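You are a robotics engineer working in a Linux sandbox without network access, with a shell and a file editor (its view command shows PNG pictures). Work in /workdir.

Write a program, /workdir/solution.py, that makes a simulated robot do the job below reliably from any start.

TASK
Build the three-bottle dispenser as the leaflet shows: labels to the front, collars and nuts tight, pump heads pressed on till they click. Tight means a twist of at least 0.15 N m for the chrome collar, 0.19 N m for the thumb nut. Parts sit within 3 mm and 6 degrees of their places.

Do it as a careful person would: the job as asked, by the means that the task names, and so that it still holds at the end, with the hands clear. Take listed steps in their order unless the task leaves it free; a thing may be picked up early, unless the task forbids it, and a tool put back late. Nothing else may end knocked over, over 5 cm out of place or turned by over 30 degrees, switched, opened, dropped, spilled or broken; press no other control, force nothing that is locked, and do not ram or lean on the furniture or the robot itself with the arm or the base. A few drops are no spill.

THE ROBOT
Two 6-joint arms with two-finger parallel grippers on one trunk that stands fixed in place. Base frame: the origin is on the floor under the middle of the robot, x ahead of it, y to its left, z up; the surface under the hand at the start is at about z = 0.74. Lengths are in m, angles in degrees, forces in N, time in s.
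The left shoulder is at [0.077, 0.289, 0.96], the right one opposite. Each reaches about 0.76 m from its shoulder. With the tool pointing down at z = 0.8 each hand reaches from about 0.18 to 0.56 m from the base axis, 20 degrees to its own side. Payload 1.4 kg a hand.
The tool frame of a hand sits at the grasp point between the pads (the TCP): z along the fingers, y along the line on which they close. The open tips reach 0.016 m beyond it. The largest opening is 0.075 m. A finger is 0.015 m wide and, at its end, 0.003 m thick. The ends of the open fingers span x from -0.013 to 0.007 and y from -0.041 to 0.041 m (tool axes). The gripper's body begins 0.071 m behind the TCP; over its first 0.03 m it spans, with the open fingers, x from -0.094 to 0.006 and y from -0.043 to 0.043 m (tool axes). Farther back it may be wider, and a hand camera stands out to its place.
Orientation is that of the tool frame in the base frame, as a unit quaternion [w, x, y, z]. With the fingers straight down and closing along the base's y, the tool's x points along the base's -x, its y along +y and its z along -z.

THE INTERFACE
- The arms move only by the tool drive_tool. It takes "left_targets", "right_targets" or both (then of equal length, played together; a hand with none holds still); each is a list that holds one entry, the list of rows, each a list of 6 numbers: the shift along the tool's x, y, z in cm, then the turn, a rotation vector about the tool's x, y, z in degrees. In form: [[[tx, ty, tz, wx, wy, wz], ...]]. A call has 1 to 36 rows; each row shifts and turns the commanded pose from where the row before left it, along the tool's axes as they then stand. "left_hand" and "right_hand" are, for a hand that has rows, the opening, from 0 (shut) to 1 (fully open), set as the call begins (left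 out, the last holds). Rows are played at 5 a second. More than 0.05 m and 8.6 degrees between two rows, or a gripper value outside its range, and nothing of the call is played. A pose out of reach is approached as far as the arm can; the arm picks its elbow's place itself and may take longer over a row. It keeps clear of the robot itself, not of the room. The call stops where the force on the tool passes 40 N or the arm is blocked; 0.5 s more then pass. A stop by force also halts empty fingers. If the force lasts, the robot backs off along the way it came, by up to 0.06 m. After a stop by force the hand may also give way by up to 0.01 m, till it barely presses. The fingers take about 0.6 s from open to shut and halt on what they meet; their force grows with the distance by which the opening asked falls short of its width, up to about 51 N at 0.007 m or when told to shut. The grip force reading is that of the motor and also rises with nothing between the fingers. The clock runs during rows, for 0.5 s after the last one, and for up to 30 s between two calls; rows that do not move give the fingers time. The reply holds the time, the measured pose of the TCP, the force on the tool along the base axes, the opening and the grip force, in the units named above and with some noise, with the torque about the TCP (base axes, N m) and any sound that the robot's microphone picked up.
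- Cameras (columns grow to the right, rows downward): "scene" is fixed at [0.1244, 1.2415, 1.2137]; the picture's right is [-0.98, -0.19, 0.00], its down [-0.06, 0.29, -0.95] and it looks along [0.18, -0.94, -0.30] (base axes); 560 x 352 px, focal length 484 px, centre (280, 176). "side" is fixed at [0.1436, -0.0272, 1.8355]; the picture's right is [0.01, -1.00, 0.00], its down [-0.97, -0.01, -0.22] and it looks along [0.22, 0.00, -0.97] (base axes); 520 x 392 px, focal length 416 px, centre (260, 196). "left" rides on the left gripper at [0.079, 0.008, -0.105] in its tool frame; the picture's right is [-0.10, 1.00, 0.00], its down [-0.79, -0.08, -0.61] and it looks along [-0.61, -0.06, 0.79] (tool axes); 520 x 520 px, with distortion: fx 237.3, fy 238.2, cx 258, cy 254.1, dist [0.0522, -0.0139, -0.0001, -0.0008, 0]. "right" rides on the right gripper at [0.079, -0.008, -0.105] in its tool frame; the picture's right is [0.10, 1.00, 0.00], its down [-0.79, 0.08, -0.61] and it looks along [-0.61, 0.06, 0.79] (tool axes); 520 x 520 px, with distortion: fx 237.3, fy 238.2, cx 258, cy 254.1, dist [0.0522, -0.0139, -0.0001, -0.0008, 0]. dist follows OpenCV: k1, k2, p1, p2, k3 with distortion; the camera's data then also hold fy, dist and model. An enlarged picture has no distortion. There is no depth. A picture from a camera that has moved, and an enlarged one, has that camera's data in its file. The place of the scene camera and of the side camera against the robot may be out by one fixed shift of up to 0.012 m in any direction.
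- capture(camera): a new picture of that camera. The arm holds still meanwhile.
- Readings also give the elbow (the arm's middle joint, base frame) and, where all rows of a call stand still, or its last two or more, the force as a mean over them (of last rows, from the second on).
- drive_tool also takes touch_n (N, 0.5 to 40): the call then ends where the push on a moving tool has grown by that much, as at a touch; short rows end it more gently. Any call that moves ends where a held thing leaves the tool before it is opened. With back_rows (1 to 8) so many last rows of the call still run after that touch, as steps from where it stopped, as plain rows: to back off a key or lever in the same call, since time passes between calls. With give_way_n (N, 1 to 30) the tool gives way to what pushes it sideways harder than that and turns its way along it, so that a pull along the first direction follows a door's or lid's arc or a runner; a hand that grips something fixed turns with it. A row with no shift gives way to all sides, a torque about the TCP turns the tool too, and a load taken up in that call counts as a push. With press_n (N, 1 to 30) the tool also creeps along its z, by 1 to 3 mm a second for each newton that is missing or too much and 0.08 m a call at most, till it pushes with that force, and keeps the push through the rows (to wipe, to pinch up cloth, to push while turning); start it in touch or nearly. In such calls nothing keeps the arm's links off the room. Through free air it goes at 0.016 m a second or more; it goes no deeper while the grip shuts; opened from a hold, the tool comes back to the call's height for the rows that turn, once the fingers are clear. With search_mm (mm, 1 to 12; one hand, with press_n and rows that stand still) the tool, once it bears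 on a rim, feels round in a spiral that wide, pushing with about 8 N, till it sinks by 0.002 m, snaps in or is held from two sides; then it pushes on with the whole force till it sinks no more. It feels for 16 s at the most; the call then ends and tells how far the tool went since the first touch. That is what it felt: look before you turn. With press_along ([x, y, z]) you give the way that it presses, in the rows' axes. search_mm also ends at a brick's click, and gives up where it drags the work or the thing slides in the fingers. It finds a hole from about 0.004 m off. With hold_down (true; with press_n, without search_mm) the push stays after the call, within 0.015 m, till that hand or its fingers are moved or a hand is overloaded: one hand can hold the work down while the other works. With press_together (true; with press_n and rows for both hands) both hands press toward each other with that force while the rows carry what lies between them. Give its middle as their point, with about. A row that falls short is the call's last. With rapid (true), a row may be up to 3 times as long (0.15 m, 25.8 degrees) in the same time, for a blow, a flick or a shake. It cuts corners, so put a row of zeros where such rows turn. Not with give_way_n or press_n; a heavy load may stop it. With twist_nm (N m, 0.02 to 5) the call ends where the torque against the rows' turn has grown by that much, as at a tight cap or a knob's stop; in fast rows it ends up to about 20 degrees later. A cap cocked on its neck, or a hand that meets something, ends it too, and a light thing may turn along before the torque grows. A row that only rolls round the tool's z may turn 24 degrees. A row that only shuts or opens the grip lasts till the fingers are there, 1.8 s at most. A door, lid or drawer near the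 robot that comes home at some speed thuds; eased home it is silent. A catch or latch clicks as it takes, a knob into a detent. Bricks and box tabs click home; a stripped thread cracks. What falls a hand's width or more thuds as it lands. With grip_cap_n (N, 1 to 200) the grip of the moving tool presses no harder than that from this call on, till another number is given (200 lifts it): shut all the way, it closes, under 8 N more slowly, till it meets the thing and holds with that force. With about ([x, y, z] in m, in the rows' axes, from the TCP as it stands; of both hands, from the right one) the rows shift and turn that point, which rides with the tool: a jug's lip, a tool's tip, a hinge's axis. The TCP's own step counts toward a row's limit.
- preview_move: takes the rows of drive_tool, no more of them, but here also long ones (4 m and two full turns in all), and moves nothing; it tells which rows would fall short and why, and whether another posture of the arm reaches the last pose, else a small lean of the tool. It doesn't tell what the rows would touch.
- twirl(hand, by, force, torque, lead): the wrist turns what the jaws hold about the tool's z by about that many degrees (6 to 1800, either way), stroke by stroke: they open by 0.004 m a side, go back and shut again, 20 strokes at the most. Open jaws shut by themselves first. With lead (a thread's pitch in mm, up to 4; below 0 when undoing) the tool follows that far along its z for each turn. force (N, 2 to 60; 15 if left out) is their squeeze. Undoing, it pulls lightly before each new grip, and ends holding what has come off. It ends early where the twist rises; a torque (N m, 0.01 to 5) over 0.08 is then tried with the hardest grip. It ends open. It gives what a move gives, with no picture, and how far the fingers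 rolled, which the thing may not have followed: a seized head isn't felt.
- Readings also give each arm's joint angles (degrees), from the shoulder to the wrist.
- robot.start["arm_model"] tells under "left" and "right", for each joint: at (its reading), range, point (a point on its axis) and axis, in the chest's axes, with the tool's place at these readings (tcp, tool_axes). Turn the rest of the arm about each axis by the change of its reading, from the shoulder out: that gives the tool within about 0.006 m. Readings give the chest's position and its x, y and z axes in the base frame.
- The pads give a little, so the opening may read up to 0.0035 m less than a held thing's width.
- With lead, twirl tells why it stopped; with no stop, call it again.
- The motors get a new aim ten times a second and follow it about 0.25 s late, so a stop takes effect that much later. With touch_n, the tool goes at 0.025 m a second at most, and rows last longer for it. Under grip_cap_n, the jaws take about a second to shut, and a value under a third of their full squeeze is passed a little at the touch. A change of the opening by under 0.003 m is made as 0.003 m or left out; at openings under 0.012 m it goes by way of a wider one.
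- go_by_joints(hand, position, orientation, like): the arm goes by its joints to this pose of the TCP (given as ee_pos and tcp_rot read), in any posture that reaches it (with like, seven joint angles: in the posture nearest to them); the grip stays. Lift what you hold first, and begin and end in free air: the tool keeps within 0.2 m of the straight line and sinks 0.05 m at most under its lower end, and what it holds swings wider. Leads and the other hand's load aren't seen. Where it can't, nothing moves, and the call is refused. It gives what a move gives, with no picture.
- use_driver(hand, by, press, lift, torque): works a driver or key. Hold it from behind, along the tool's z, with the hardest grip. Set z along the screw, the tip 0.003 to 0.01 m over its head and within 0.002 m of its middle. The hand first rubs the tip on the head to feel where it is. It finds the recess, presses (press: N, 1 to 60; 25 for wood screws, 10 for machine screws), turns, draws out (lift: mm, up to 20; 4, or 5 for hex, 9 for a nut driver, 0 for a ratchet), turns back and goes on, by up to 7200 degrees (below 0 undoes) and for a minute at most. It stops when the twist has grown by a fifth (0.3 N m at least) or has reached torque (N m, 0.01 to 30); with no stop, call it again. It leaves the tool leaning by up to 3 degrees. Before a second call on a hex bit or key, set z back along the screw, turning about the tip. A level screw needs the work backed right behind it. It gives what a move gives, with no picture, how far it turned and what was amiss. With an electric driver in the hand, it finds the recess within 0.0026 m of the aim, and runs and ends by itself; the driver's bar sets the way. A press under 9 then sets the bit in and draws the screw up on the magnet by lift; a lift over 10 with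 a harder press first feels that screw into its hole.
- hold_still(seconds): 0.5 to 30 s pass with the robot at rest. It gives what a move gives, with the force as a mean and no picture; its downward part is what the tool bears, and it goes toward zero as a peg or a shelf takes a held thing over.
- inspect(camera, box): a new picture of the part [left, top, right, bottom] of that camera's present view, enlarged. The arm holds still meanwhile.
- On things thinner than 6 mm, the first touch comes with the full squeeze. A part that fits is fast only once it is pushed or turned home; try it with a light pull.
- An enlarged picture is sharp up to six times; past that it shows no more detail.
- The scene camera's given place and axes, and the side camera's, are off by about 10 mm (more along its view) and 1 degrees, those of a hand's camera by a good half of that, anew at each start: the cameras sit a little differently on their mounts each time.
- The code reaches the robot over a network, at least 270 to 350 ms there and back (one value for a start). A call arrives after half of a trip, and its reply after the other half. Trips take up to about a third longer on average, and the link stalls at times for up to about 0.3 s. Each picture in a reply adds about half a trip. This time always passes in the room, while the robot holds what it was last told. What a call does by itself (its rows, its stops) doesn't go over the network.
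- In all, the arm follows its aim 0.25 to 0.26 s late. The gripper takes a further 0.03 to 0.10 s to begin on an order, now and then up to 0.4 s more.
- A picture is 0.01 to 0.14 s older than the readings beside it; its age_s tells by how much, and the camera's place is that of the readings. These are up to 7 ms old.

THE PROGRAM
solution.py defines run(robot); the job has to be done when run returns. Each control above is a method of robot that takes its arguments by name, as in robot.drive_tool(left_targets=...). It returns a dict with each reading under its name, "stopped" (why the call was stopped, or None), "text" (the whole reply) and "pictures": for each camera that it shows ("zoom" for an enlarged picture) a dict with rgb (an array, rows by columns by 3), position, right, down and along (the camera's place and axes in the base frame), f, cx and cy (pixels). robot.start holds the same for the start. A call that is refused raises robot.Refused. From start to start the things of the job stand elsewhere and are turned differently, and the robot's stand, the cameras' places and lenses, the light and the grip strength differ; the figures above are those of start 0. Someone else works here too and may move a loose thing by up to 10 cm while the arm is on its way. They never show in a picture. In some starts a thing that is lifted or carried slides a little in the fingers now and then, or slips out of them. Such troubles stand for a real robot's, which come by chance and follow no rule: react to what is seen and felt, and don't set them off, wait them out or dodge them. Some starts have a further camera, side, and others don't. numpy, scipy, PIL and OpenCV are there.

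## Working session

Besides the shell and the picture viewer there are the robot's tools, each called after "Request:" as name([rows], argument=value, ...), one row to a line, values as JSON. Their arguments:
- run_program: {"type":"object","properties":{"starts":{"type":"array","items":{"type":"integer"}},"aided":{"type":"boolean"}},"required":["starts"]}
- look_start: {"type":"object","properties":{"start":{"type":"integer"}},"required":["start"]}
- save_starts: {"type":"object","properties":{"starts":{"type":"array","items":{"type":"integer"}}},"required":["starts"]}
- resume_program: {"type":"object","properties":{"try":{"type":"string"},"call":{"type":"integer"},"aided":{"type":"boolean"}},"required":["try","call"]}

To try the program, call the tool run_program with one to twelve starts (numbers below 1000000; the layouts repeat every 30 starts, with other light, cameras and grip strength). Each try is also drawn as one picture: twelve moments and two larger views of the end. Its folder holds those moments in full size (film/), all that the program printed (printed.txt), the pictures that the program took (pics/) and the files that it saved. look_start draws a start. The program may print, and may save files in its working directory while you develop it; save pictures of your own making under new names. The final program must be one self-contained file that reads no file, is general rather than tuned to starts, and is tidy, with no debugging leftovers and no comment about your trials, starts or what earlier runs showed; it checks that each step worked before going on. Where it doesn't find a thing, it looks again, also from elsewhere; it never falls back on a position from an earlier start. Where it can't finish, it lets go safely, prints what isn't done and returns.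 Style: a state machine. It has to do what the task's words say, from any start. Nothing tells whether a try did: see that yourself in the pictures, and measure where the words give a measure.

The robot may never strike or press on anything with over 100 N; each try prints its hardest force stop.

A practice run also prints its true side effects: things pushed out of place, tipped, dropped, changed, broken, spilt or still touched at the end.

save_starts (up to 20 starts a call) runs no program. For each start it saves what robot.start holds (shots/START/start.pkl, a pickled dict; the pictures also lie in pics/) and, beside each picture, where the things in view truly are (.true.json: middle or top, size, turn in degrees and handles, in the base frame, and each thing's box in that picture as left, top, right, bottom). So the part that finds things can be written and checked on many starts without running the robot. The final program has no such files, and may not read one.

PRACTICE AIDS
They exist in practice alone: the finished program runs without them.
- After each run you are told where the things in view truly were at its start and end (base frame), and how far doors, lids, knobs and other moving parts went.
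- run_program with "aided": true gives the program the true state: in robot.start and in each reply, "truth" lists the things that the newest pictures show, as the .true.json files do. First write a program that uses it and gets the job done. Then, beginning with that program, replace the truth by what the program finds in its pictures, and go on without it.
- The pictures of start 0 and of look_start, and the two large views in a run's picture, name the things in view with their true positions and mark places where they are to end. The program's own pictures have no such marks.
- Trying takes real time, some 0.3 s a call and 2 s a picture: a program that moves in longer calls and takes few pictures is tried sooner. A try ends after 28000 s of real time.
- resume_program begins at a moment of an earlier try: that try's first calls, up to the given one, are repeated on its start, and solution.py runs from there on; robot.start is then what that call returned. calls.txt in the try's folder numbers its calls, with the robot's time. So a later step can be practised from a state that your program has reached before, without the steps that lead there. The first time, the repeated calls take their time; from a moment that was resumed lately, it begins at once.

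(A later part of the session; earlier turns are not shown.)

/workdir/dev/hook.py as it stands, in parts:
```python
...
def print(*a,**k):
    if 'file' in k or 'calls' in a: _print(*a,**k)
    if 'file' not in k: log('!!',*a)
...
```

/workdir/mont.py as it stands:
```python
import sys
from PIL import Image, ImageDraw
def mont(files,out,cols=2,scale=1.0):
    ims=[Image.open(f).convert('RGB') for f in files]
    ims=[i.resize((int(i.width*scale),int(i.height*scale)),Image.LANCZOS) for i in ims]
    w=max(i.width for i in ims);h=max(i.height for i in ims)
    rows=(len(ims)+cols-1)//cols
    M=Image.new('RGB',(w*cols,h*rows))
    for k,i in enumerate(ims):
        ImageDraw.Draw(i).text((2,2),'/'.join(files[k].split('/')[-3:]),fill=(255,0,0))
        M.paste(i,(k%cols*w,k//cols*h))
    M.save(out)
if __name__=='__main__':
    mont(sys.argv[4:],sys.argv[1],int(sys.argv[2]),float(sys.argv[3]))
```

```bash
cd /workdir && ls runs/051_start197 && grep -n -i "snap\|left the tool" runs/051_start197/calls.txt | cut -c1-220; tail -n 260 runs/051_start197/calls.txt | cut -c1-150
```

```text
calls.txt
film
film.png
pics
printed.txt
solution.py
847 2139.0 s drive_tool
848 2139.4 s inspect
849 2144.0 s drive_tool
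850 2144.3 s capture
851 2145.1 s inspect
852 2150.4 s drive_tool
853 2150.8 s capture
854 2151.5 s inspect
855 2160.0 s drive_tool
856 2161.9 s drive_tool
857 2162.2 s capture
858 2162.8 s inspect
859 2176.3 s drive_tool
860 2176.7 s inspect
861 2180.0 s drive_tool
862 2180.3 s inspect
863 2182.7 s drive_tool
864 2184.3 s drive_tool
865 2184.7 s inspect
866 2192.0 s drive_tool
867 2192.4 s capture
868 2193.0 s inspect
869 2194.9 s drive_tool
870 2195.3 s capture
871 2195.9 s inspect
872 2197.9 s drive_tool
873 2198.2 s capture
874 2198.9 s inspect
875 2200.9 s drive_tool
876 2201.3 s capture
877 2202.0 s inspect
878 2203.9 s drive_tool
879 2207.5 s drive_tool
880 2207.8 s inspect
881 2211.1 s drive_tool
882 2215.0 s drive_tool
883 2215.4 s inspect
884 2220.0 s drive_tool
885 2223.9 s drive_tool
886 2224.3 s inspect
887 2228.9 s drive_tool
888 2232.8 s drive_tool
889 2233.2 s inspect
890 2237.9 s drive_tool
891 2241.8 s drive_tool
892 2242.2 s inspect
893 2246.8 s drive_tool
894 2250.7 s drive_tool
895 2251.1 s inspect
896 2255.6 s drive_tool
897 2259.5 s drive_tool
898 2259.9 s inspect
899 2264.5 s drive_tool
900 2268.4 s drive_tool
901 2268.7 s inspect
902 2273.4 s drive_tool
903 2277.3 s drive_tool
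904 2277.8 s inspect
905 2282.3 s drive_tool
906 2286.3 s drive_tool
907 2286.7 s inspect
908 2291.5 s drive_tool
909 2295.4 s drive_tool
910 2295.8 s inspect
911 2300.7 s drive_tool
912 2304.6 s drive_tool
913 2304.9 s inspect
914 2309.6 s drive_tool
915 2313.5 s drive_tool
916 2313.8 s inspect
917 2318.6 s drive_tool
918 2322.4 s drive_tool
919 2322.9 s inspect
920 2327.4 s drive_tool
921 2331.3 s drive_tool
922 2331.7 s inspect
923 2336.3 s drive_tool
924 2340.3 s drive_tool
925 2340.6 s inspect
926 2345.2 s drive_tool
927 2349.1 s drive_tool
928 2349.4 s inspect
929 2353.9 s drive_tool
930 2357.8 s drive_tool
931 2358.1 s inspect
932 2362.8 s drive_tool
933 2366.7 s drive_tool
934 2367.1 s inspect
935 2371.9 s drive_tool
936 2375.8 s drive_tool
937 2376.2 s inspect
938 2380.8 s drive_tool
939 2384.7 s drive_tool
940 2385.1 s inspect
941 2389.6 s drive_tool
942 2393.5 s drive_tool
943 2393.9 s inspect
944 2398.6 s drive_tool
945 2402.4 s drive_tool
946 2402.8 s inspect
947 2407.7 s drive_tool
948 2411.6 s drive_tool
949 2411.9 s inspect
950 2416.7 s drive_tool
951 2420.4 s drive_tool
952 2420.8 s inspect
953 2425.4 s drive_tool
954 2429.3 s drive_tool
955 2429.7 s inspect
956 2432.0 s drive_tool
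957 2433.5 s drive_tool
958 2435.0 s drive_tool
959 2436.4 s drive_tool
960 2437.9 s drive_tool
961 2439.5 s drive_tool
962 2441.0 s drive_tool
963 2442.5 s drive_tool
964 2443.9 s drive_tool
965 2445.4 s drive_tool
966 2446.8 s drive_tool
967 2448.4 s drive_tool
968 2450.0 s drive_tool
969 2451.4 s drive_tool
970 2452.9 s drive_tool
971 2454.4 s drive_tool
972 2455.9 s drive_tool
973 2459.8 s drive_tool
974 2460.2 s inspect
975 2462.5 s drive_tool
976 2463.9 s drive_tool
977 2465.4 s drive_tool
978 2466.8 s drive_tool
979 2468.3 s drive_tool
980 2469.8 s drive_tool
981 2471.2 s drive_tool
982 2472.8 s drive_tool
983 2474.2 s drive_tool
984 2475.7 s drive_tool
985 2477.2 s drive_tool
986 2478.6 s drive_tool
987 2480.1 s drive_tool
988 2481.5 s drive_tool
989 2482.9 s drive_tool
990 2484.5 s drive_tool
991 2486.0 s drive_tool
992 2489.8 s drive_tool
993 2490.2 s inspect
994 2492.5 s drive_tool
995 2494.0 s drive_tool
996 2495.6 s drive_tool
997 2497.1 s drive_tool
998 2498.6 s drive_tool
999 2500.1 s drive_tool
1000 2501.5 s drive_tool
1001 2503.0 s drive_tool
1002 2504.4 s drive_tool
1003 2505.9 s drive_tool
1004 2507.4 s drive_tool
1005 2508.9 s drive_tool
1006 2510.4 s drive_tool
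1007 2512.0 s drive_tool
1008 2513.6 s drive_tool
1009 2515.1 s drive_tool
1010 2516.7 s drive_tool
1011 2520.5 s drive_tool
1012 2521.0 s inspect
1013 2523.3 s drive_tool
1014 2524.8 s drive_tool
1015 2526.2 s drive_tool
1016 2527.7 s drive_tool
1017 2529.2 s drive_tool
1018 2530.6 s drive_tool
1019 2532.2 s drive_tool
1020 2533.6 s drive_tool
1021 2535.1 s drive_tool
1022 2536.6 s drive_tool
1023 2538.1 s drive_tool
1024 2540.2 s drive_tool
1025 2540.5 s capture
1026 2541.1 s inspect
1027 2550.0 s drive_tool
1028 2558.2 s drive_tool
1029 2558.6 s inspect
1030 2562.0 s drive_tool
1031 2562.4 s inspect
1032 2564.7 s drive_tool
1033 2566.4 s drive_tool
1034 2566.8 s inspect
1035 2572.4 s drive_tool
1036 2572.7 s capture
1037 2573.4 s inspect
1038 2575.4 s drive_tool
1039 2575.7 s capture
1040 2576.4 s inspect
1041 2578.4 s drive_tool
1042 2578.8 s capture
1043 2579.5 s inspect
1044 2581.4 s drive_tool
1045 2581.8 s capture
1046 2582.5 s inspect
1047 2585.9 s drive_tool
1048 2586.4 s inspect
1049 2590.0 s drive_tool
1050 2592.9 s drive_tool
1051 2594.3 s drive_tool
1052 2596.4 s drive_tool
1053 2596.8 s capture
1054 2597.6 s inspect
1055 2604.8 s drive_tool
1056 2611.7 s drive_tool
1057 2612.0 s inspect
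1058 2615.6 s drive_tool
1059 2615.9 s inspect
1060 2618.3 s drive_tool
1061 2620.0 s drive_tool
1062 2620.3 s inspect
1063 2627.3 s drive_tool
1064 2627.7 s capture
1065 2628.3 s inspect
1066 2630.3 s drive_tool
1067 2630.6 s capture
1068 2631.3 s inspect
1069 2633.3 s drive_tool
1070 2633.7 s capture
1071 2634.3 s inspect
1072 2636.4 s drive_tool
1073 2636.7 s capture
1074 2637.3 s inspect
1075 2639.4 s drive_tool
1076 2642.2 s drive_tool
1077 2642.6 s inspect
1078 2646.1 s drive_tool
1079 2649.1 s drive_tool
1080 2650.8 s drive_tool
1081 2652.9 s drive_tool
1082 2653.3 s capture
1083 2653.9 s inspect
1084 2663.3 s drive_tool
1085 2663.6 s inspect
1086 2667.3 s drive_tool
1087 2667.6 s inspect
1088 2670.0 s drive_tool
1089 2671.7 s drive_tool
1090 2672.1 s inspect
1091 2678.5 s drive_tool
1092 2678.9 s capture
1093 2679.5 s inspect
1094 2683.2 s drive_tool
1095 2683.6 s capture
1096 2684.3 s inspect
1097 2690.0 s drive_tool
1098 2690.4 s inspect
1099 2696.0 s drive_tool
1100 2698.8 s drive_tool
1101 2700.3 s drive_tool
1102 2702.3 s drive_tool
1103 2702.7 s capture
1104 2703.3 s inspect
1105 2711.9 s drive_tool
1106 2713.6 s drive_tool
```

View /workdir/runs/051_start197/film.png

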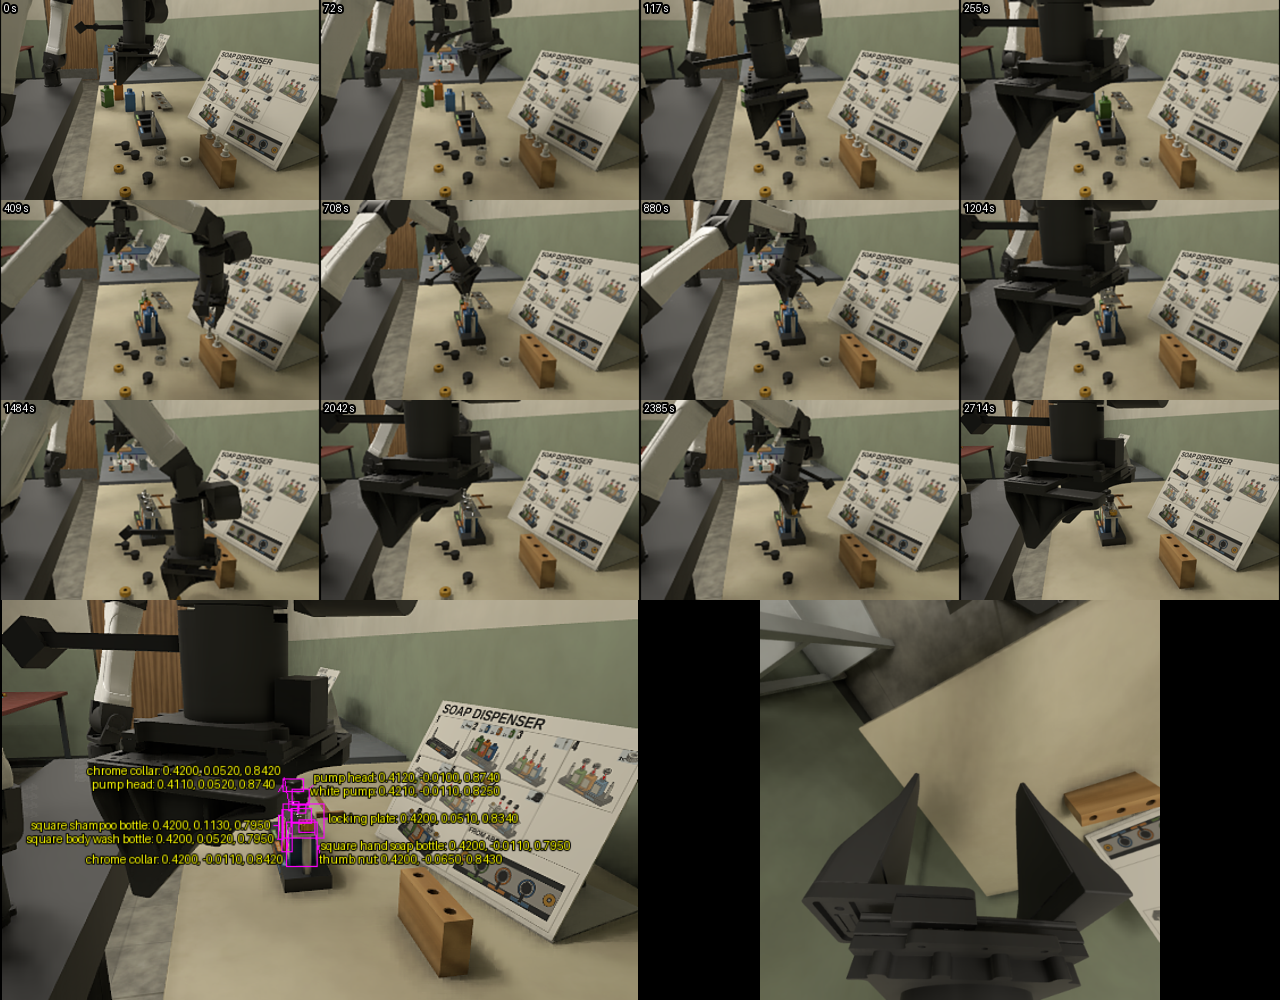

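```bash
cd /workdir && ls runs/051_start197/pics | grep png | tail -n 50 | tr '\n' ' '; cat src/75_bench.py; grep -n "POCKETS\|^HEAD\|HEAD =" src/*.py; cat build.py; cat dev/hook.py; cat dev/exp.py; cat dev/t71.py; ls dev/st173
```

```text
863_zoom.png 866_zoom.png 869_zoom.png 872_zoom.png 875_zoom.png 879_zoom.png 882_zoom.png 885_zoom.png 888_zoom.png 891_zoom.png 901_left.png 902_zoom.png 905_zoom.png 907_zoom.png 910_zoom.png 916_right.png 918_zoom.png 920_right.png 921_zoom.png 924_right.png 925_zoom.png 928_right.png 929_zoom.png 931_zoom.png 933_zoom.png 936_zoom.png 938_right.png 939_zoom.png 941_right.png 942_zoom.png 944_right.png 945_zoom.png 947_right.png 948_zoom.png 951_zoom.png 954_zoom.png 957_zoom.png 960_zoom.png 963_zoom.png 966_zoom.png 969_zoom.png 973_zoom.png 976_zoom.png 979_zoom.png 982_zoom.png 985_zoom.png 988_zoom.png 991_zoom.png 994_zoom.png 997_zoom.png # ------------------------------------------------------------------ looking and handling

EXAMINED = np.inf       # the merit of a stray part that was seen from close by
SLIDES = ([np.array([x, 0, z, 0, 0, 0]) * MM for x in range(-24, 25, 6) for z in (0, 6)]
          + [np.array([0, 0, 0, 0, turn, 0]) * DEG for turn in (-30, -20, -10, 10, 20, 30)])


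class Bench:
    """What is known of the table, and the looks and moves that keep it up to date.

    The stand, where it was first seen, fixes the frame in which everything else is placed.
    """

    def __init__(self, robot):
        self.arms = [Arm(robot, side) for side in SHOULDERS]
        self.arm = self.arms[0]         # the working arm
        self.deck, self.unseen = Thing(DECK, np.eye(4)), Thing(UNSEEN, np.eye(4))
        self.stand = self.easel = None
        self.furniture = [self.deck, self.unseen]
        self.loose, self.built = [], []
        self.load = None                # the part in the working hand
        self.held = None                # its pose in the tool's frame
        self.width = 0.0                # and its width between the fingers

    def things(self, *left_out):
        return [thing for thing in self.furniture + self.loose + self.built if thing not in left_out]

    def bodies(self, *left_out):
        """What may be in the way of a look."""
        return [(thing.pose, thing.shape.solids)
                for thing in self.things(self.unseen, self.easel, *left_out)]

    def place_easel(self):
        """The leaflet is kept clear of: it stands behind the stand and behind the loose parts."""
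        self.easel.pose = self.stand.pose
        while any(self.easel.gap(thing.points()) < 0.015 for thing in self.loose):
            self.easel.pose = self.easel.pose @ pose((5 * MM, 0, 0))

    def park(self, arm):
        outward = np.sign(SHOULDERS[arm.side][1])
        rest = pose((0.3, 0.46 * outward, 0.99), hand_axes(0.5 * outward, 0))
        if distance(arm.tool, rest) > 0.02:
            self.arm = arm
            self.travel(rest, FULL_OPENING)

    def use(self, arm):
        """Makes this the working arm, and takes the other out of its way."""
        self.park(next(other for other in self.arms if other is not arm))
        self.arm = arm

    def travel(self, goal, opening=None):
        hand = hand_points(self.arm.opening if opening is None else opening)
        load = carry(self.held, self.load.kind.points) if self.load else hand[:0]
        way = route(self.arm, lifted(goal, RISE), hand, load, self.things(self.load))
        self.arm.arrive(goal, way=way, opening=opening)

    def tour(self, target, count, reach=0.3, **options):
        """Takes the open hand to one lookout on the target after another."""
        tools = (lookouts(self.arm, target, self.things(), reach, **options)
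                 or lookouts(self.arm, target, self.things(), reach + 0.12, **options))
        for tool in varied(self.arm, tools, count):
            self.travel(tool, FULL_OPENING)
            yield tool

    def look_for_stand(self):
        """Searches the table for the stand. Returns its fit and the colours of its pockets."""
        for x, y in ((0.45, 0), (0.45, 0.15), (0.45, -0.15), (0.33, 0), (0.57, 0)):
            target = np.array([x, y, TABLE])
            for _ in self.tour(target, 3, reach=0.38, pitch=20):
                found = spot_stand(self.arm.look(), target)
                if found:
                    return found
        raise Trouble('the stand is nowhere to be seen')

    def sight_stand(self):
        """Sets the working arm's calibration right by a look at the stand, if it is in sight."""
        arm, view, stand = self.arm, self.arm.look(), self.stand
        self.follow_load()
        trial = arm.calibration.moved_to(arm.joints)
        slopes, view.pose = trial.slopes(stand.pose[:3, 3]), trial.camera(arm.joints)
        spread = np.linalg.cholesky(slopes @ trial.covariance @ slopes.T)
        fit = Fit(view, STAND, stand.pose, spread, self.bodies(stand))
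        if fit.quality < (0.5 if self.built else 0.6) or fit.count < 25:
            return False
        trial.learn(slopes, fit.twist, fit.information)
        arm.calibration = trial
        self.follow_load()
        return True

    def stands_free(self, thing, others):
        """Whether a part can be where it seems: borne by something, and inside of nothing."""
        points, lowest = thing.points(), thing.lowest()
        borne = lowest < thing.kind.foot + 7 * MM or any(other.gap(points) < 7 * MM for other in others)
        sunk = sum(other.encloses(thing.points(0.6)).mean() for other in others
                   if other.shape is not RACK or fallen(thing.pose))
        return borne and sunk < 0.3 and lowest > -15 * MM

    def scan(self, centre, radius):
        view = self.arm.look(centre + circle_points(radius, 0.02))
        return Scan(view, centre, radius + 0.03, 1.5 * MM)

    def look_over(self, centre):
        """Takes note of the parts that stand round a point of the table as they were laid out."""
        scan = self.scan(centre, 0.14)
        found = [thing for kind in KINDS
                 for thing in spot_parts(scan, kind, [as_laid_out(kind)], self.bodies(*self.loose))
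                 if self.stands_free(thing, self.things(self.unseen, *self.loose))]
        self.loose = apart(self.loose + found)

    def agreement(self, views, thing, leeway=2):
        """How well a part fits all these pictures."""
        fits = [self.refit(view, thing, leeway, leeway, 2) for view in views]
        return sum(fit.quality * fit.share for fit in fits) / (sum(fit.share for fit in fits) + 0.35)

    def stands_out(self, views, thing, least, margin):
        """Whether it fits at least so well, and by a margin better than it would right beside:
        in clutter, a small part fits nearly anywhere."""
        kind, agreement = thing.kind, self.agreement(views, thing)
        shifts = circle_points(max(0.55 * np.ptp(kind.points, axis=0).min(), 0.01), 0, count=8)
        return agreement > least and (kind is PLATE or all(
            self.agreement(views, part(kind, pose(shift) @ thing.pose), 1) < agreement - margin
            for shift in shifts))

    def strays(self, scan, kind, ways):
        """What may be parts of a kind, not known yet, at rest in one of these ways."""
        found = spot_parts(scan, kind, [as_laid_out(kind), *ways], self.bodies(), 0.48)
        others = self.things(self.unseen, self.easel)
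        return [thing for thing in found if self.stands_free(thing, others)]

    def suspects(self, scan, kind):
        """The likeliest of these: first on the table, then on top of other things."""
        for levels in (LEVELS[:1], LEVELS[1:]):
            ways = [way for level in levels for way in as_dropped(kind, level)]
            yield from apart(self.strays(scan, kind, ways))[:6]

    def likeliest(self, views, guesses):
        """The guess with the most support in these pictures that is not sunk into the table. The
        best few are fitted to all of them in turn, also end for end."""
        def support(guess):
            fits = [self.refit(view, guess, 2, 2, 2) for view in views]
            return sum(fit.count * (2 - 1 / fit.quality) for fit in fits if fit.quality)

        guesses = sorted(guesses, key=support)[-3:]
        for guess, turn in itertools.product(guesses[:], (np.eye(4), guesses[0].kind.flip)):
            guesses.append(part(guess.kind, guess.pose @ turn, guess.colour))
            for view in views * 2:
                self.measure(view, guesses[-1], 2, 2, 3)
        return max(guesses, key=lambda guess: (guess.lowest() > -10 * MM, support(guess)))

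    def examine(self, stray):
        """Looks at a stray part from close by and from several sides, to see how it lies."""
        kind, centre, views = stray.kind, stray.middle(), []
        self.furniture.append(stray)
        try:
            for _ in self.tour(centre, 3, reach=0.2 if kind is not PLATE else 0.3):
                self.sight_stand()
                views.append(self.arm.look(centre + 1.6 * (stray.corners() - centre)))
        finally:
            self.furniture.remove(stray)
        for view, other in itertools.product(views, self.loose):
            if other.gap(stray.points()) < 0.01:        # it may have bumped into this one
                self.measure(view, other, 4, 1, 6)
        self.make_out(views, stray)

    def make_out(self, views, stray):
        """Takes note of a stray part if these pictures bear it out, or two of them do so clearly."""
        kind, scans = stray.kind, [Scan(view, stray.middle(), 0.02, 1.5 * MM) for view in views]
        levels = [level for level in LEVELS if level < stray.lowest() + 0.02]
        for manner in (as_dropped, as_leaning):
            ways = [way for level in levels for way in manner(kind, level)]
            guesses = [guess for scan in scans for guess in self.strays(scan, kind, ways)]
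            stray = self.likeliest(views, [stray, *guesses])
            if self.agreement(views, stray) > 0.74:
                break
        if self.stands_out(views, stray, 0.58, 0.17) or any(
                self.stands_out(pair, stray, 0.72, 0.12) for pair in itertools.combinations(views, 2)):
            stray.merit = EXAMINED
            self.loose.append(stray)

    def refit(self, view, thing, shift, rise, turn=0.0, tilt=0.0):
        """A part's fit in a picture; it may be off by so many millimetres and degrees."""
        if fallen(thing.pose):
            turn = tilt = max(turn, 2)
        elif not thing.kind.keyed:
            turn = 0
        spread = np.array([shift * MM, shift * MM, rise * MM, tilt * DEG, tilt * DEG, turn * DEG])
        pivot = thing.middle() if fallen(thing.pose) else None
        return Fit(view, thing.shape, thing.pose, spread, self.bodies(thing), pivot)

    def measure(self, view, thing, *leeway):
        """Corrects a part's pose by a picture. Returns whether the part was made out."""
        fit = self.refit(view, thing, *leeway)
        if fit.quality > 0.6:
            thing.pose = fit.pose
        return fit.quality > 0.6

    def follow_load(self):
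        if self.load:
            self.load.pose = self.arm.tool @ self.held

    def holding(self):
        return self.load is not None and self.arm.holds(self.width)

    def check_load(self, *also):
        """Makes sure that the part is in the fingers, and measures how it sits there. Returns
        the picture, which also shows the given points."""
        load = self.load
        if not self.holding():
            raise Trouble('the %s is not in the fingers' % load.kind.name)
        self.follow_load()
        view = self.arm.look(np.vstack([load.corners(), *also]))
        self.follow_load()
        tool, others = self.arm.tool, self.bodies(load)
        spread = np.kron(np.eye(2), tool[:3, :3]) * np.r_[
            np.array([1.5, 0.5, 1.5]) * MM, np.array([4 if load.kind is PLATE else 0.7, 3, 1.5]) * DEG]

        def fit_after(slide):
            guess = tool @ step(slide) @ self.held
            return Fit(view, load.shape, guess, spread, others, carry(tool, PAD))

        fit = fit_after(np.zeros(6))
        if fit.quality < 0.8:
            slid = max(map(fit_after, SLIDES), key=lambda other: other.quality * other.share ** 0.3)
            fit = slid if slid.quality > fit.quality + 0.07 else fit
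        if fit.quality > 0.6:
            self.held, load.pose = inverse(tool) @ fit.pose, fit.pose
        return view

    def set_down(self):
        """Lowers what the hand may hold until it rests, wherever that is."""
        if self.holding():
            self.follow_load()
            self.arm.press(3, 2 + max(self.load.lowest(), 0) / 0.012)

    def let_go(self, width):
        """Opens the fingers a little wider than this, and takes the hand straight up."""
        self.load = None
        self.arm.grip(width + 0.01)
        self.arm.move(lifted(self.arm.tool, 0.04), stride=0.01)
src/20_shapes.py:76:POCKETS = (62, 0, -62)
src/20_shapes.py:86:    for y in POCKETS:
src/20_shapes.py:127:    for y in POCKETS:
src/60_world.py:104:HEAD = Kind('head', head_shape(), dark, range(0, 360, 10),
src/65_find.py:67:    tags = [np.mgrid[-33:-28:2, y - 21:y + 22:2, 24:25].reshape(3, -1).T * MM for y in POCKETS]
src/80_job.py:25:    steps = ((PUMP, POCKETS), (COLLAR, POCKETS), (PLATE, [0]), (NUT, POSTS), (HEAD, POCKETS))
src/80_job.py:26:    return ([Job(BOTTLE, along, colour) for along, colour in zip(POCKETS, colours)]
import glob,sys
src='\n\n\n'.join(open(f).read().strip('\n') for f in sorted(glob.glob('/workdir/src/*.py')))+'\n'
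if sys.argv[1:2]!=['final']:
    r=(sys.argv[1],int(sys.argv[2])) if len(sys.argv)>2 else None
    src+='RESUME=%r\n'%(r,)+open('/workdir/dev/hook.py').read()+open('/workdir/dev/exp.py').read()
compile(src,'solution.py','exec');open('/workdir/solution.py','w').write(src);print(len(src.split('\n')),'lines')

# ============================== DEV HOOK ==============================
import pickle,io,os,sys,time,traceback,json
np.set_printoptions(precision=1,suppress=True,linewidth=200)
exec(open('/workdir/dev/truth.py').read())
U6=np.r_[[MM]*3,[DEG]*3]
class Dev: n=0;pic=0;t=0;truth=[];builder=None;last=None;logf=None;tag='';quiet=False
def log(*a):
    if Dev.logf is None: Dev.logf=open('dev.log','w')
    print(*a,file=Dev.logf,flush=True)
class Spy:
    def __init__(s,robot): s.r=robot;s.start=robot.start;s.Refused=robot.Refused;s.note(robot.start)
    def note(s,r):
        Dev.t=r.get('time',Dev.t)
        if 'truth' in r: Dev.truth=r['truth']
    def __getattr__(s,name):
        def call(**kw):
            r=getattr(s.r,name)(**kw);Dev.n+=1;s.note(r)
            if 'left_ee_pos' in r:
                Dev.last=r
                h=kw.get('hand') or ('left' if 'left_targets' in kw else 'right')
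                rows=np.array(kw.get(h+'_targets',[[[0]*6]])[0])
                extra=' '.join('%s=%.3g'%(k.split('_')[0] if 'hand' not in k else 'open',v) for k,v in kw.items() if 'targets' not in k and isinstance(v,(int,float)))
                new={k:v for k,v in r.items() if k not in('stopped','time','text','pictures','truth','chest position','chest axes') and not k.startswith(('left','right','stopped'))}
                odd=[l for l in r['text'].split('\n') if l.split(':')[0] not in r and l.strip()]
                log(' #%d %.0fs %s n%d'%(Dev.n,Dev.t,h[0],len(rows)),rows[:,:3].sum(0)*10,extra,'F',np.array(r.get(h+'_mean force',r[h+'_force'])),'T',r[h+'_wrist_torque'],'w%.1f f%.0f'%(r[h+'_gripper_width']*1e3,r[h+'_finger_force']),(r['stopped'] or '').split(';')[0].replace(' (%s hand)'%h,'')[8:],new or '',' / '.join(odd)[:300])
            return r
        return call
def shape_name(sh):
    for k in KMAP.values():
        if k.shape is sh: return k.name
    return next(k for k,v in globals().items() if v is sh)
def overlay(v,fits=(),sc=1):
    im=cv2.resize(v.rgb,None,fx=sc,fy=sc,interpolation=cv2.INTER_CUBIC)
    for f in fits:
        if f.quality>0:
            for u,m in zip(v.project(carry(f.pose,f.local)),f.matched):
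                if abs(u).max()<5000: cv2.circle(im,tuple(np.round(((u+.5)*sc-.5)*16).astype(int)),14,(0,255,255) if m else (255,0,0),-1,cv2.LINE_AA,4)
    return im
_view=View.__init__
def _v(s,p): _view(s,p);s.n=Dev.n;s.fits=[]
View.__init__=_v
_look=Arm.look
def _l(s,*a,**k):
    v=_look(s,*a,**k);os.makedirs('v',exist_ok=True);cv2.imwrite('v/%04d.png'%v.n,v.rgb[...,::-1]);dumpview(v);return v
Arm.look=_l
def dumpview(v):
    pickle.dump(dict(pose=v.pose,focal=v.focal,centre=v.centre,dist=v.dist,tool=v.hand[0][0] if v.hand else None,opening=np.linalg.norm(v.hand[1][0][:3,3]-v.hand[2][0][:3,3]) if v.hand else 0,truth=Dev.truth,state=Dev.tag,
        fits=[dict(shape=shape_name(f.shape),guess=f.guess,spread=f.spread,pivot=f.pivot,pose=f.pose,quality=f.quality,others=[(T,next((shape_name(t.shape) for t in Dev.builder.things() if t.shape.solids is s),None)) for T,s in f.others]) for f in v.fits]),open('v/%04d.pkl'%v.n,'wb'))
def versus_truth(name,T):
    c=[(np.linalg.norm(true_pose(t)[:3,3]-T[:3,3]),i) for i,t in enumerate(Dev.truth) if (kind_of(t['name']) or Dev).__dict__.get('name')==name]
    if not c or min(c)[0]>.03: return ''
    t=Dev.truth[min(c)[1]];P=true_pose(t)
    return 'vs truth %s yaw %.0f (tilt %s)'%((T[:3,3]-P[:3,3])/MM,wrap(yaw_of(T)-yaw_of(P))/DEG if name in('bottle','head','plate') else 0,t['tilt'])
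_fit=Fit.__init__
def _f(s,view,*a,**k):
    _fit(s,view,*a,**k)
    if Dev.quiet: return
    if sys._getframe(1).f_code.co_name=='fit_after':
        Dev.slides+=1
        if Dev.slides==1: Dev.best=s.quality
        elif s.quality<Dev.best+.07: return
        else: Dev.best=s.quality-.07+1e-3;log('  slide:')
    view.fits.append(s);name=shape_name(s.shape);st=Dev.builder.stand
    log('  v%d %s q%.2f n%d sh%.2f d'%(view.n,name,s.quality,s.count,s.share),getattr(s,'twist',np.zeros(6))/U6,'at',carry(inverse(st.pose),s.pose[:3,3])/MM if st else '','tilt%.1f yaw%.1f'%(tilt_of(s.pose)/DEG,yaw_of(s.pose)/DEG),versus_truth(name,s.pose))
    os.makedirs('v',exist_ok=True);cv2.imwrite('v/%04d.jpg'%view.n,overlay(view,view.fits)[...,::-1]);dumpview(view)
Fit.__init__=_f
_tips=Calibration.learn_fingertips
def _t(s,v,o):
    ok=_tips(s,v,o);log('  tips',ok,carry(inverse(step(s.values[s.MOUNT]))@inverse(s.mount),FINGERTIP)/MM);return ok
Calibration.learn_fingertips=_t
class P(pickle.Pickler):
    def persistent_id(s,o):
        if isinstance(o,Spy): return 'robot'
        if isinstance(o,Shape): return 'shape:'+shape_name(o)
        if isinstance(o,View): return 'view:'+('left' if o is Dev.builder.arms[0].lens else 'right' if o is Dev.builder.arms[1].lens else '')
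        if o is FINGERTIPS: return 'g:FINGERTIPS'
        if isinstance(o,Hold): return next('hold:%s.%d'%(k.name.upper(),(k.holds+PINCHES[k]).index(o)) for k in KINDS if o in k.holds+PINCHES[k])
        if isinstance(o,Kind): return 'g:'+o.name.upper()
        if isinstance(o,type) and globals().get(o.__name__) is o and o.__module__==Builder.__module__: return 'g:'+o.__name__
def restore(f,robot,n):
    st=pickle.load(open(os.path.dirname(f)+'/start.pkl','rb'))
    class Un(pickle.Unpickler):
        def persistent_load(s,i):
            if i=='robot':return robot
            k,v=i.split(':')
            if k=='view':return View(st[v]) if v else None
            if k=='hold':K=globals()[v.split('.')[0]];return (K.holds+PINCHES[K])[int(v.split('.')[1])]
            if k=='shape':return globals()[v] if v.isupper() else globals()[v.upper()].shape
            return globals()[v]
    return Un(open(f,'rb')).load(),st
_spot=spot_parts
def spot_parts(scan,*a):
    Dev.quiet=True
    try: r=_spot(scan,*a)
    finally: Dev.quiet=False
    if r: log('  v%d found'%scan.view.n,[(t.kind.name,t.colour or '',round(t.merit),(t.pose[:2,3]/MM).round().tolist(),round(tilt_of(t.pose)/DEG)) for t in r])
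    return r
_check=Bench.check_load
def _c(s,*a):
    Dev.slides=0
    return _check(s,*a)
Bench.check_load=_c
_print=print
def print(*a,**k):
    if 'file' in k or 'calls' in a: _print(*a,**k)
    if 'file' not in k: log('!!',*a)
def run(robot):
    robot=Spy(robot);os.makedirs('s',exist_ok=True)
    if RESUME:
        b,st=restore('/workdir/runs/%s/s/%04d.pkl'%RESUME,robot,RESUME[1]);Dev.n=RESUME[1]
    else: b=Builder(robot);st={h:robot.start['pictures'][h] for h in SHOULDERS}
    pickle.dump(st,open('s/start.pkl','wb'));Dev.builder=b;t0=time.time()
    try:
        while b.state:
            with open('s/%04d.pkl'%Dev.n,'wb') as f:P(f).dump(b)
            j=b.job;Dev.tag=str(b.state)
            log('== %s @%d %.0fs real%.0f'%(b.state,Dev.n,Dev.t,time.time()-t0),*((j.kind.name,round(j.along*1e3)) if j else ()),*(('%s pitch/roll %s az%.0f'%(b.plan.arm.side,b.plan.hold.leans[b.plan.row]/DEG,AZIMUTHS[b.plan.column]/DEG),'seat' if b.plan.seated else 'STOPOVER','cost%.1f'%b.plan.cost) if b.state=='approach' else ()))
            if experiment(b): break
            b.advance()
    except Exception: log(traceback.format_exc());print(traceback.format_exc()[-600:])
    print('calls',Dev.n,'time',Dev.t,'real %.0f'%(time.time()-t0))
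def probe(b,job):
    seat=b.seat(job)
    for _ in b.tour(carry(seat,UP*.01),3,reach=.25):
        b.sight_stand()
        G=[part(HEAD,seat@upright(UP*HEAD.slack,y*DEG)) for y in HEAD.yaws];v=b.arm.look(np.vstack([g.corners() for g in G]))
        Dev.quiet=True;F=[b.refit(v,g,2,5,5,2) for g in G];Dev.quiet=False
        log('PROBE',job,' '.join('%d'%(100*f.quality) for f in F));b.refit(v,G[np.argmax([f.quality for f in F])],2,5,5,2)
def experiment(b):
    if not hasattr(Dev,'job'):
        Dev.job=b.job;b.arm.follow([],rest=1);b.arm.aim=b.arm.joints;b.follow_load();Dev.t0=Dev.t
    if Dev.job.thing or Dev.t>Dev.t0+150:
        if Dev.job.thing:
            probe(b,b.jobs[-1]);b.built.remove(Dev.job.thing);probe(b,Dev.job)
        return True
import os,glob
os.chdir('/workdir/dev/st173');os.makedirs('s',exist_ok=True)
for _f in sorted(glob.glob('/workdir/src/*.py')): exec(compile(open(_f).read(),_f,'exec'))
RESUME=None;exec(open('/workdir/dev/hook.py').read())
D='/workdir/runs/047_start173/'
PICS=sorted([f for f in os.listdir(D+'pics') if f.endswith('png') and not f.startswith('000')],key=lambda f:int(f.split('_')[0]))
CALLS=[int(l.split()[0]) for l in open(D+'calls.txt') if 'inspect' in l or 'capture' in l]
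class Fake:
    class Refused(Exception): pass
    def __init__(s):
        s.start=pickle.load(open('/workdir/shots/173/start.pkl','rb'));s.start.pop('truth',None);s.i=0
        s.r={k:v for k,v in s.start.items() if k!='pictures'};s.r['text']='';s.r['stopped']=None
    def pic(s,key):
        f=PICS[s.i];assert key in f,(f,key);Dev.n=CALLS[s.i]-1;s.i+=1
        p=json.load(open(D+'pics/'+f[:-3]+'json'));p['rgb']=cv2.imread(D+'pics/'+f)[...,::-1].copy();return {'pictures':{key:p}}
    def capture(s,camera): return s.pic(camera)
    def inspect(s,camera,box): return s.pic('zoom')
    def drive_tool(s,**k):
        h='left' if 'left_targets' in k else 'right';arm=Dev.builder.arms[h=='right'];T=forward(h,arm.aim)
        for row in k[h+'_targets'][0]: T=T@step(np.array(row)*np.repeat([.01,DEG],3))
        s.r[h+'_ee_pos']=T[:3,3];s.r[h+'_tcp_rot']=np.roll(Rotation.from_matrix(T[:3,:3]).as_quat(),1)
        if h+'_hand' in k: s.r[h+'_gripper_width']=k[h+'_hand']*.075 or .0255
        return dict(s.r)
robot=Spy(Fake());b=Dev.builder=Builder(robot)
pickle.dump({h:robot.start['pictures'][h] for h in SHOULDERS},open('s/start.pkl','wb'))
def go(until):
    while b.state!=until:
        log('==',b.state,Dev.n);b.state=getattr(b,b.state)()
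go('choose')
heads=sorted([t for t in b.loose if t.kind is HEAD],key=lambda t:-t.pose[1,3])
for job in b.jobs[:-2]:
    t=heads[0] if job.kind is HEAD else next(filter(job.takes,b.loose))
    b.loose.remove(t);b.built.append(t);job.thing=t;t.pose=b.seat(job)
robot.r.i=CALLS.index(727);go('click')
with open('s/0747.pkl','wb') as f:P(f).dump(b)
log('done',Dev.n,b.plan.hold.leans[b.plan.row]/DEG,AZIMUTHS[b.plan.column]/DEG)
dev.log
s
v
```

```bash
cd /workdir && python3 mont.py /tmp/m197.png 4 0.6 $(ls runs/051_start197/pics/*.png | sort -t/ -k4 -n | tail -n 12) && python3 -c "
from PIL import Image; print(Image.open('/tmp/m197.png').size)"
```

```text
(1248, 936)
```

```bash
cd /workdir && ls runs/051_start197/pics/*.png | sort -t/ -k4 -n | tail -n 12; python3 mont.py /tmp/m197.png 4 0.8 $(ls runs/051_start197/pics/*.png | sort -t/ -k4 -n | tail -n 12); sed -n 60,130p src/60_world.py; grep -n "def head_shape" -A22 src/20_shapes.py; grep -n "class Fit" -A130 src/30_vision.py
```

```text
runs/051_start197/pics/1157_right.png
runs/051_start197/pics/1158_zoom.png
runs/051_start197/pics/1160_zoom.png
runs/051_start197/pics/1162_zoom.png
runs/051_start197/pics/1165_zoom.png
runs/051_start197/pics/1167_right.png
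runs/051_start197/pics/1168_zoom.png
runs/051_start197/pics/1170_right.png
runs/051_start197/pics/1171_zoom.png
runs/051_start197/pics/1173_zoom.png
runs/051_start197/pics/1178_right.png
runs/051_start197/pics/1179_zoom.png
        self.middle = (self.points.min(0) + self.points.max(0)) / 2
        body = max(shape.solids, key=lambda solid: np.ptp(solid.corners, axis=0).prod())
        self.flip = about(body.corners.mean(0), [np.pi * (not foot), 0, 0])     # to its look-alike
        shown = self.points[self.points[:, 2] >= 0.7 * self.points[:, 2].max()]
        self.skin = 0.8 * shown + 0.2 * shown.mean(0)

    def resting(self, tip, spin=0):
        """Its pose on a level place when it is spun about its axis, then tipped about y."""
        turn = rotation([0, tip * DEG, 0]) @ rotation(UP * spin * DEG)
        return pose(-np.r_[turn[:2] @ self.middle, (self.points @ turn[2]).min()], turn)


def vivid(saturation, value):
    return saturation > 0.3 and value > 0.35


def pale(saturation, value):
    return saturation < 0.6 and value > 0.35


def white(saturation, value):
    return saturation < 0.25 and value > 0.5


def dark(saturation, value):
    return saturation < 0.5 and value < 0.45


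SQUARE = (0, 90, 180, 270)
SLIGHT = range(-20, 31, 10)
BOTTLE = Kind('bottle', bottle_shape(), vivid, range(0, 90, 8),
              [Hold(23.8, 87.5), Hold(44, 55, SQUARE, 0), Hold(44, 20, SQUARE, 0)], [(90, 0)],
              draw=20, seat=6, drop=18)
PUMP = Kind('pump', pump_shape(), white, [0],
            [Hold(14, 72.5), Hold(12, 50), Hold(8, 85), Hold(5.3, 27), Hold(5.3, 5)],
            [(82, 0), (104, 0)], draw=80, seat=36, drop=68, foot=6)
COLLAR = Kind('collar', collar_shape(), pale, [0], [Hold(31.6, 2.5)], [(90, 0), (180, 0)],
              draw=16, seat=95.2, drop=38.5, slack=5.8)
PLATE = Kind('plate', plate_shape(), pale, range(-90, 90, 3),
             [Hold(50, -4, (90, 270), 0, (0, 0), SLIGHT, (-11, -9, -7, -4, 0, 4, 7, 9, 11), 12)]
             + [Hold(26, -5, (0, 180), 0, (0, y), SLIGHT, askew=12) for y in (-31, 31)],
             [(0, 0)], draw=20, seat=92, drop=42, foot=12)
NUT = Kind('nut', nut_shape(), vivid, [0], [Hold(25.8, 4)], [(90, 0), (180, 0)],
           draw=16, seat=96, drop=15, slack=7.3)
HEAD = Kind('head', head_shape(), dark, range(0, 360, 10),
            [Hold(26, 8, (0, 180), 30), Hold(44.9, 5, (90, 270), 15, (-9.5, 0))],
            [(90, 107), (90, -107), (180, 0)], draw=16, seat=124, drop=14, slack=7)
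KINDS = (BOTTLE, PUMP, COLLAR, PLATE, NUT, HEAD)
SCREWED = {COLLAR: 3.2, NUT: 6.1}       # with the turns that they take

# For a part that fell into a cramped place: tighter holds, and shut fingers set on top of it.
ENDWISE = dict(pitches=[0], rolls=(-90, 90))
PINCHES = {kind: [hold.snug() for hold in kind.holds + more] for kind, more in {
    BOTTLE: [], PUMP: [], PLATE: [], COLLAR: [Hold(15, 1.5, **ENDWISE)], NUT: [Hold(14, 1, **ENDWISE)],
    HEAD: [Hold(21, 4.5, **ENDWISE), Hold(6.3, 10.2, off=(-25, 0), **ENDWISE),
           Hold(7.7, 9.5, (0, 180), 0, (-25, 0))]}.items()}
FINGERTIPS = Hold(0, 0, pitches=range(-15, 46, 15), rolls=range(-30, 31, 15), askew=45, spare=0)


def fallen(frame):
    return tilt_of(frame) > 15 * DEG


def flat_on_table(kind, frame):
    return kind is PLATE and frame[2, 3] < TABLE + kind.foot / 2


class Thing:
    """A shape at a pose. If it is a part of the dispenser, it also has a kind."""

    def __init__(self, shape, frame, kind=None, colour=None):
118:def head_shape():
119-    shape = Shape(1.5).cylinder(10.9, 0, 10.8).ring(10.9, 0).ring(4.2, 0)
120-    shape.cylinder(13, 10.8, 19.45).ring(13, 10.8).ring(13, 19.45)
121-    shape.cone((13, 11.5), 19.45, 21).ring(11.5, 21)
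122-    return shape.rounded_block((-31.9, -10), (-3.87, 3.87), (13.1, 19.4), 1.7)
123-
124-
125-def plate_shape():
126-    shape = Shape(4).block((-25, 25), (-132, 132), (0, 4)).rectangle((-25, 25), (-132, 132), (4,))
127-    for y in POCKETS:
128-        shape.ring(18.7, 4, (0, y))
129-    for y in POSTS:
130-        shape.ring(4.6, 4, (0, y))
131-    return shape
132-
133-
134-STAND = stand_shape()
135-LABEL = np.mgrid[-22:-21, -13:14:3, 31:69:4].reshape(3, -1).T * MM
136-DECK = Shape(5).block((-200, 168), (-445, 445), (800, 864))
137-UNSEEN = Shape(5).block((165, 900), (-900, 900), (700, 860))    # the table, until it is surveyed
138-RACK = Shape(5).block((-18, 18), (-25, 25), (-6, 66))       # around one pump
139-CRADLE = Shape(5).block((-31, 31), (85, 95), (-12, -1)).block((-31, 31), (-95, -85), (-12, -1))
140-EASEL = Shape(5)                                            # where the leaflet may lean
107:class Fit:
108-    """The pose of a shape that puts its outline on the edges in a picture.
109-
110-    spread holds, as columns, the moves (shift and turn about the pivot) by which the guess may
111-    be off, each one standard deviation long. quality is the share of the visible outline that
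112-    found its edge.
113-    """
114-
115-    def __init__(self, view, shape, guess, spread, others=(), pivot=None):
116-        self.view, self.shape, self.guess, self.others = view, shape, guess, others
117-        self.spread = np.diag(spread) if np.ndim(spread) == 1 else spread
118-        self.spread = self.spread[:, self.spread.any(0)]
119-        self.pivot = guess[:3, 3] if pivot is None else pivot
120-        self.pose, self.quality, self.share, self.count = guess, 0.0, 0.0, 0
121-        self.amounts = np.zeros(self.spread.shape[1])
122-        edges = self.edges(2)
123-        if len(edges.local) < 12:
124-            return
125-        width = np.percentile(np.linalg.norm(edges.jacobian @ self.spread, axis=1), 85)
126-        self.search(1.5 * width)
127-        self.search(min(1.5 * width, 9 * np.median(edges.noise)))
128-        self.refine()
129-
130-    def edges(self, reach):
131-        twist = self.spread @ self.amounts
132-        self.pose = pose(twist[:3]) @ about(self.pivot, twist[3:]) @ self.guess
133-        return Edges(self.view, self.shape, self.pose, self.pivot + twist[:3], self.others, reach)
134-
135-    def search(self, width):
136-        """Tries many moves of about this many pixels, and narrows down on the best."""
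137-        edges, size = self.edges(min(2.4 * width + 3, 110)), len(self.amounts)
138-        slope, random = edges.jacobian @ self.spread, np.random.default_rng(0)
139-        best, count = np.zeros((1, size)), len(slope)
140-        if not count:
141-            return
142-        for share in (1, 0.35, 0.2, 0.12, 0.07):
143-            scatter = np.linalg.cholesky(np.linalg.inv(
144-                2 * slope.T @ slope / count / (share * width) ** 2 + np.eye(size) / 4))
145-            pool = np.repeat(best, 1000 // len(best), 0)
146-            pool += random.normal(size=pool.shape) @ scatter.T * random.random((len(pool), 1))
147-            score = edges.scores(pool @ self.spread.T, 0.3 * share * width) / count
148-            score -= 0.004 * ((pool + self.amounts) ** 2).sum(1)
149-            best = pool[np.argsort(-score)[:25]]
150-        self.amounts = self.amounts + best[0]
151-
152-    def refine(self):
153-        for loose in (6, 4, 3, 2, 1.5, 1.5):
154-            edges = self.edges(12)
155-            if len(edges.local) < 12:
156-                self.quality = 0.0
157-                return
158-            offset, distinct = edges.nearest(1 + loose * np.median(edges.noise))
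159-            slope = edges.jacobian @ self.spread
160-            change = np.zeros(len(self.amounts))
161-            for _ in range(4):
162-                miss = (offset - slope @ change) / edges.noise
163-                weight = distinct / edges.noise ** 2 / (1 + (miss / loose) ** 2) ** 2 / 4
164-                normal = slope.T @ (weight[:, None] * slope) + np.eye(len(change))
165-                change = np.linalg.solve(normal, slope.T @ (weight * offset) - self.amounts)
166-            self.amounts = self.amounts + change
167-        self.information = edges.jacobian.T @ (weight[:, None] * edges.jacobian)
168-        self.matched = distinct & (np.abs(miss) < 2.5)
169-        self.local, self.share = edges.local, edges.share
170-        self.quality, self.count = self.matched.mean(), self.matched.sum()
171-        self.twist = self.spread @ self.amounts
172-        self.edges(2)
173-
174-
175-def fingertip(light, expected, inward, scale):
176-    """The pixel of a fingertip's inner corner, or None if it does not stand out clearly."""
177-    reach, fine = int(16 * MM * scale), 8
178-    corner = np.maximum(expected.round().astype(int) - reach, 0)
179-    patch = light[corner[1]:corner[1] + 2 * reach, corner[0]:corner[0] + 2 * reach]
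180-    patch = cv2.resize(patch, None, fx=fine, fy=fine, interpolation=cv2.INTER_CUBIC)
181-    dark, bright = np.percentile(patch[-fine:], 5), np.median(patch)
182-    labels = cv2.connectedComponents((patch < 0.6 * dark + 0.4 * bright).astype(np.uint8))[1]
183-    rows, columns = np.nonzero(labels == labels[-1, patch[-1].argmin()])
184-    across = columns[rows == rows.min() + int(1.5 * MM * scale * fine)]
185-    if rows.min() == 0 or not len(across) or not 3.2 < np.ptp(across) / fine / scale / MM < 5:
186-        return None
187-    edge = inward * ((inward * across).max() + 0.5)
188-    return corner + (np.array([edge + 0.5, rows.min()]) / fine - 0.5)
189-
190-
```

View /tmp/m197.png

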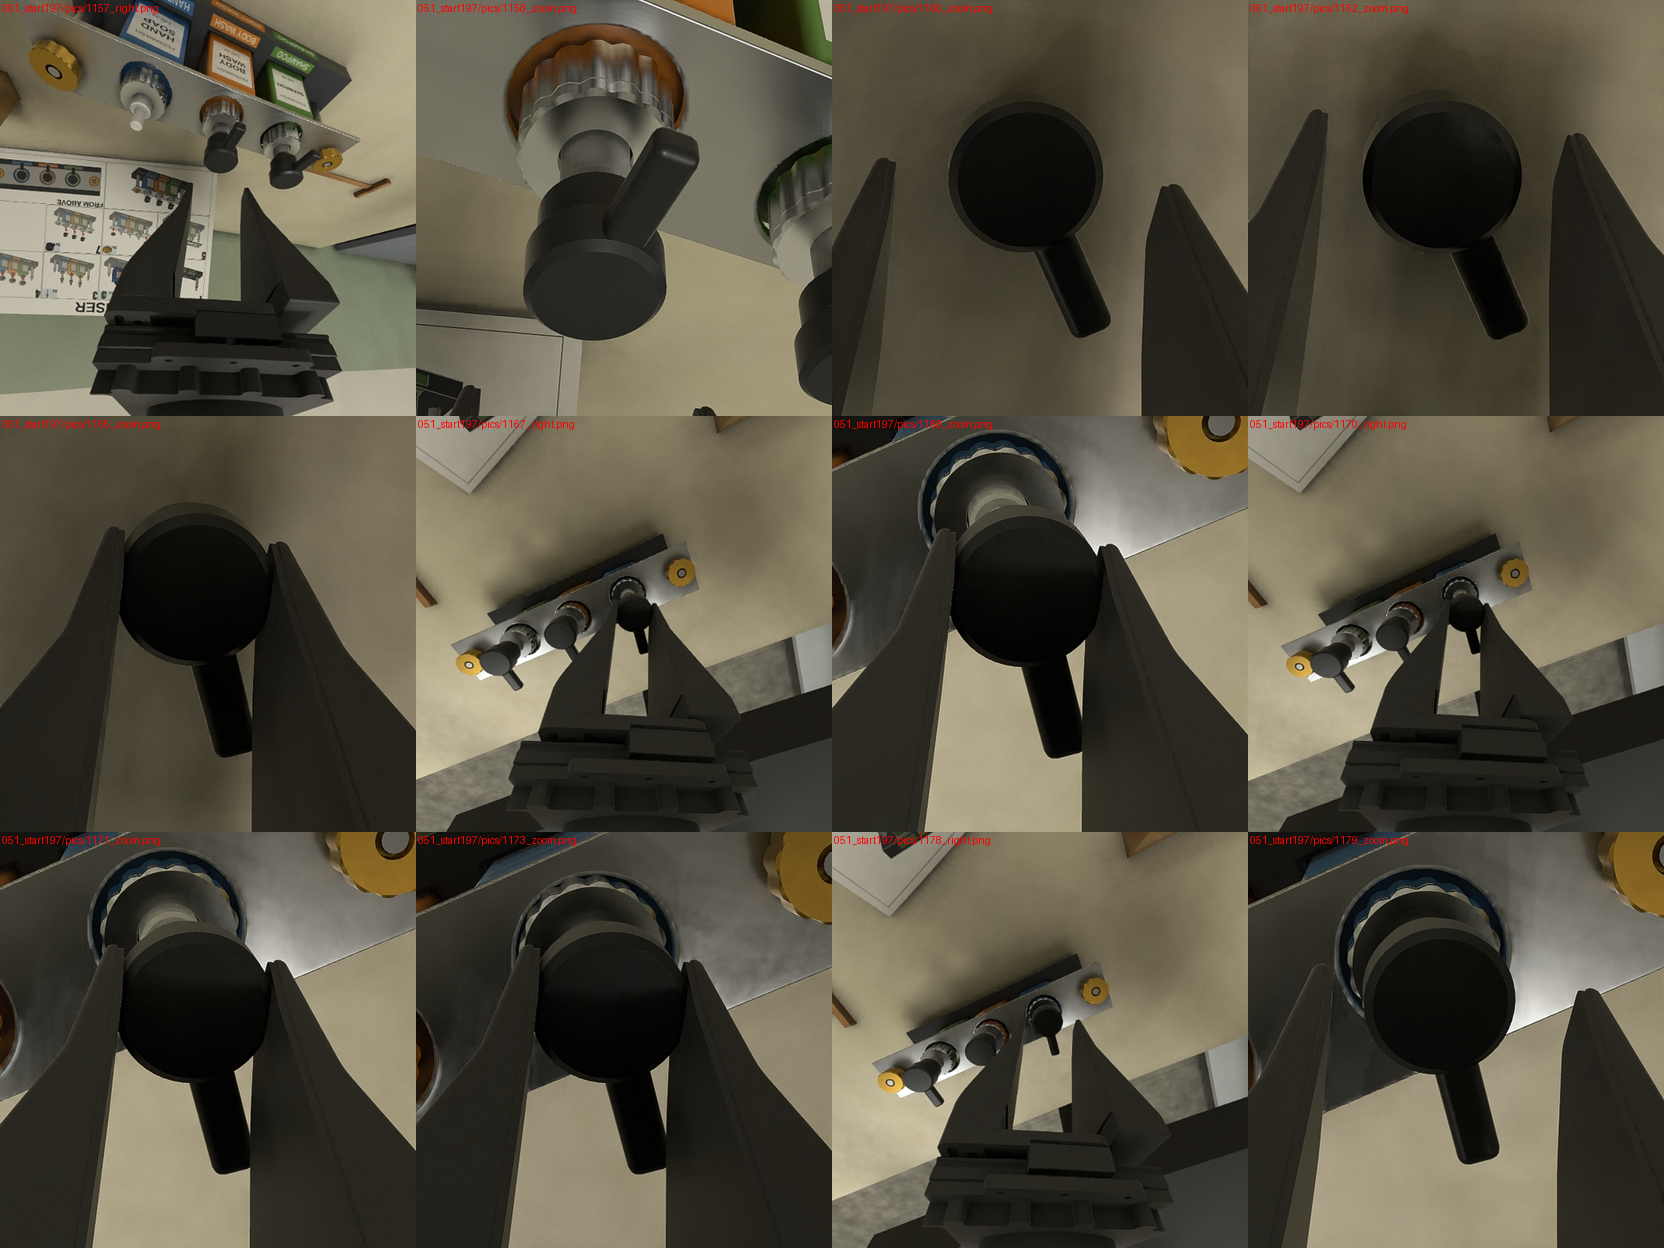

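Request:
save_starts(starts=[197,190])

```text
shots/197: start.pkl, pics/000_scene.true.json, pics/000_right.true.json, pics/000_left.true.json, pics/000_side.true.json
shots/190: start.pkl, pics/000_scene.true.json, pics/000_right.true.json, pics/000_left.true.json, pics/000_side.true.json
```

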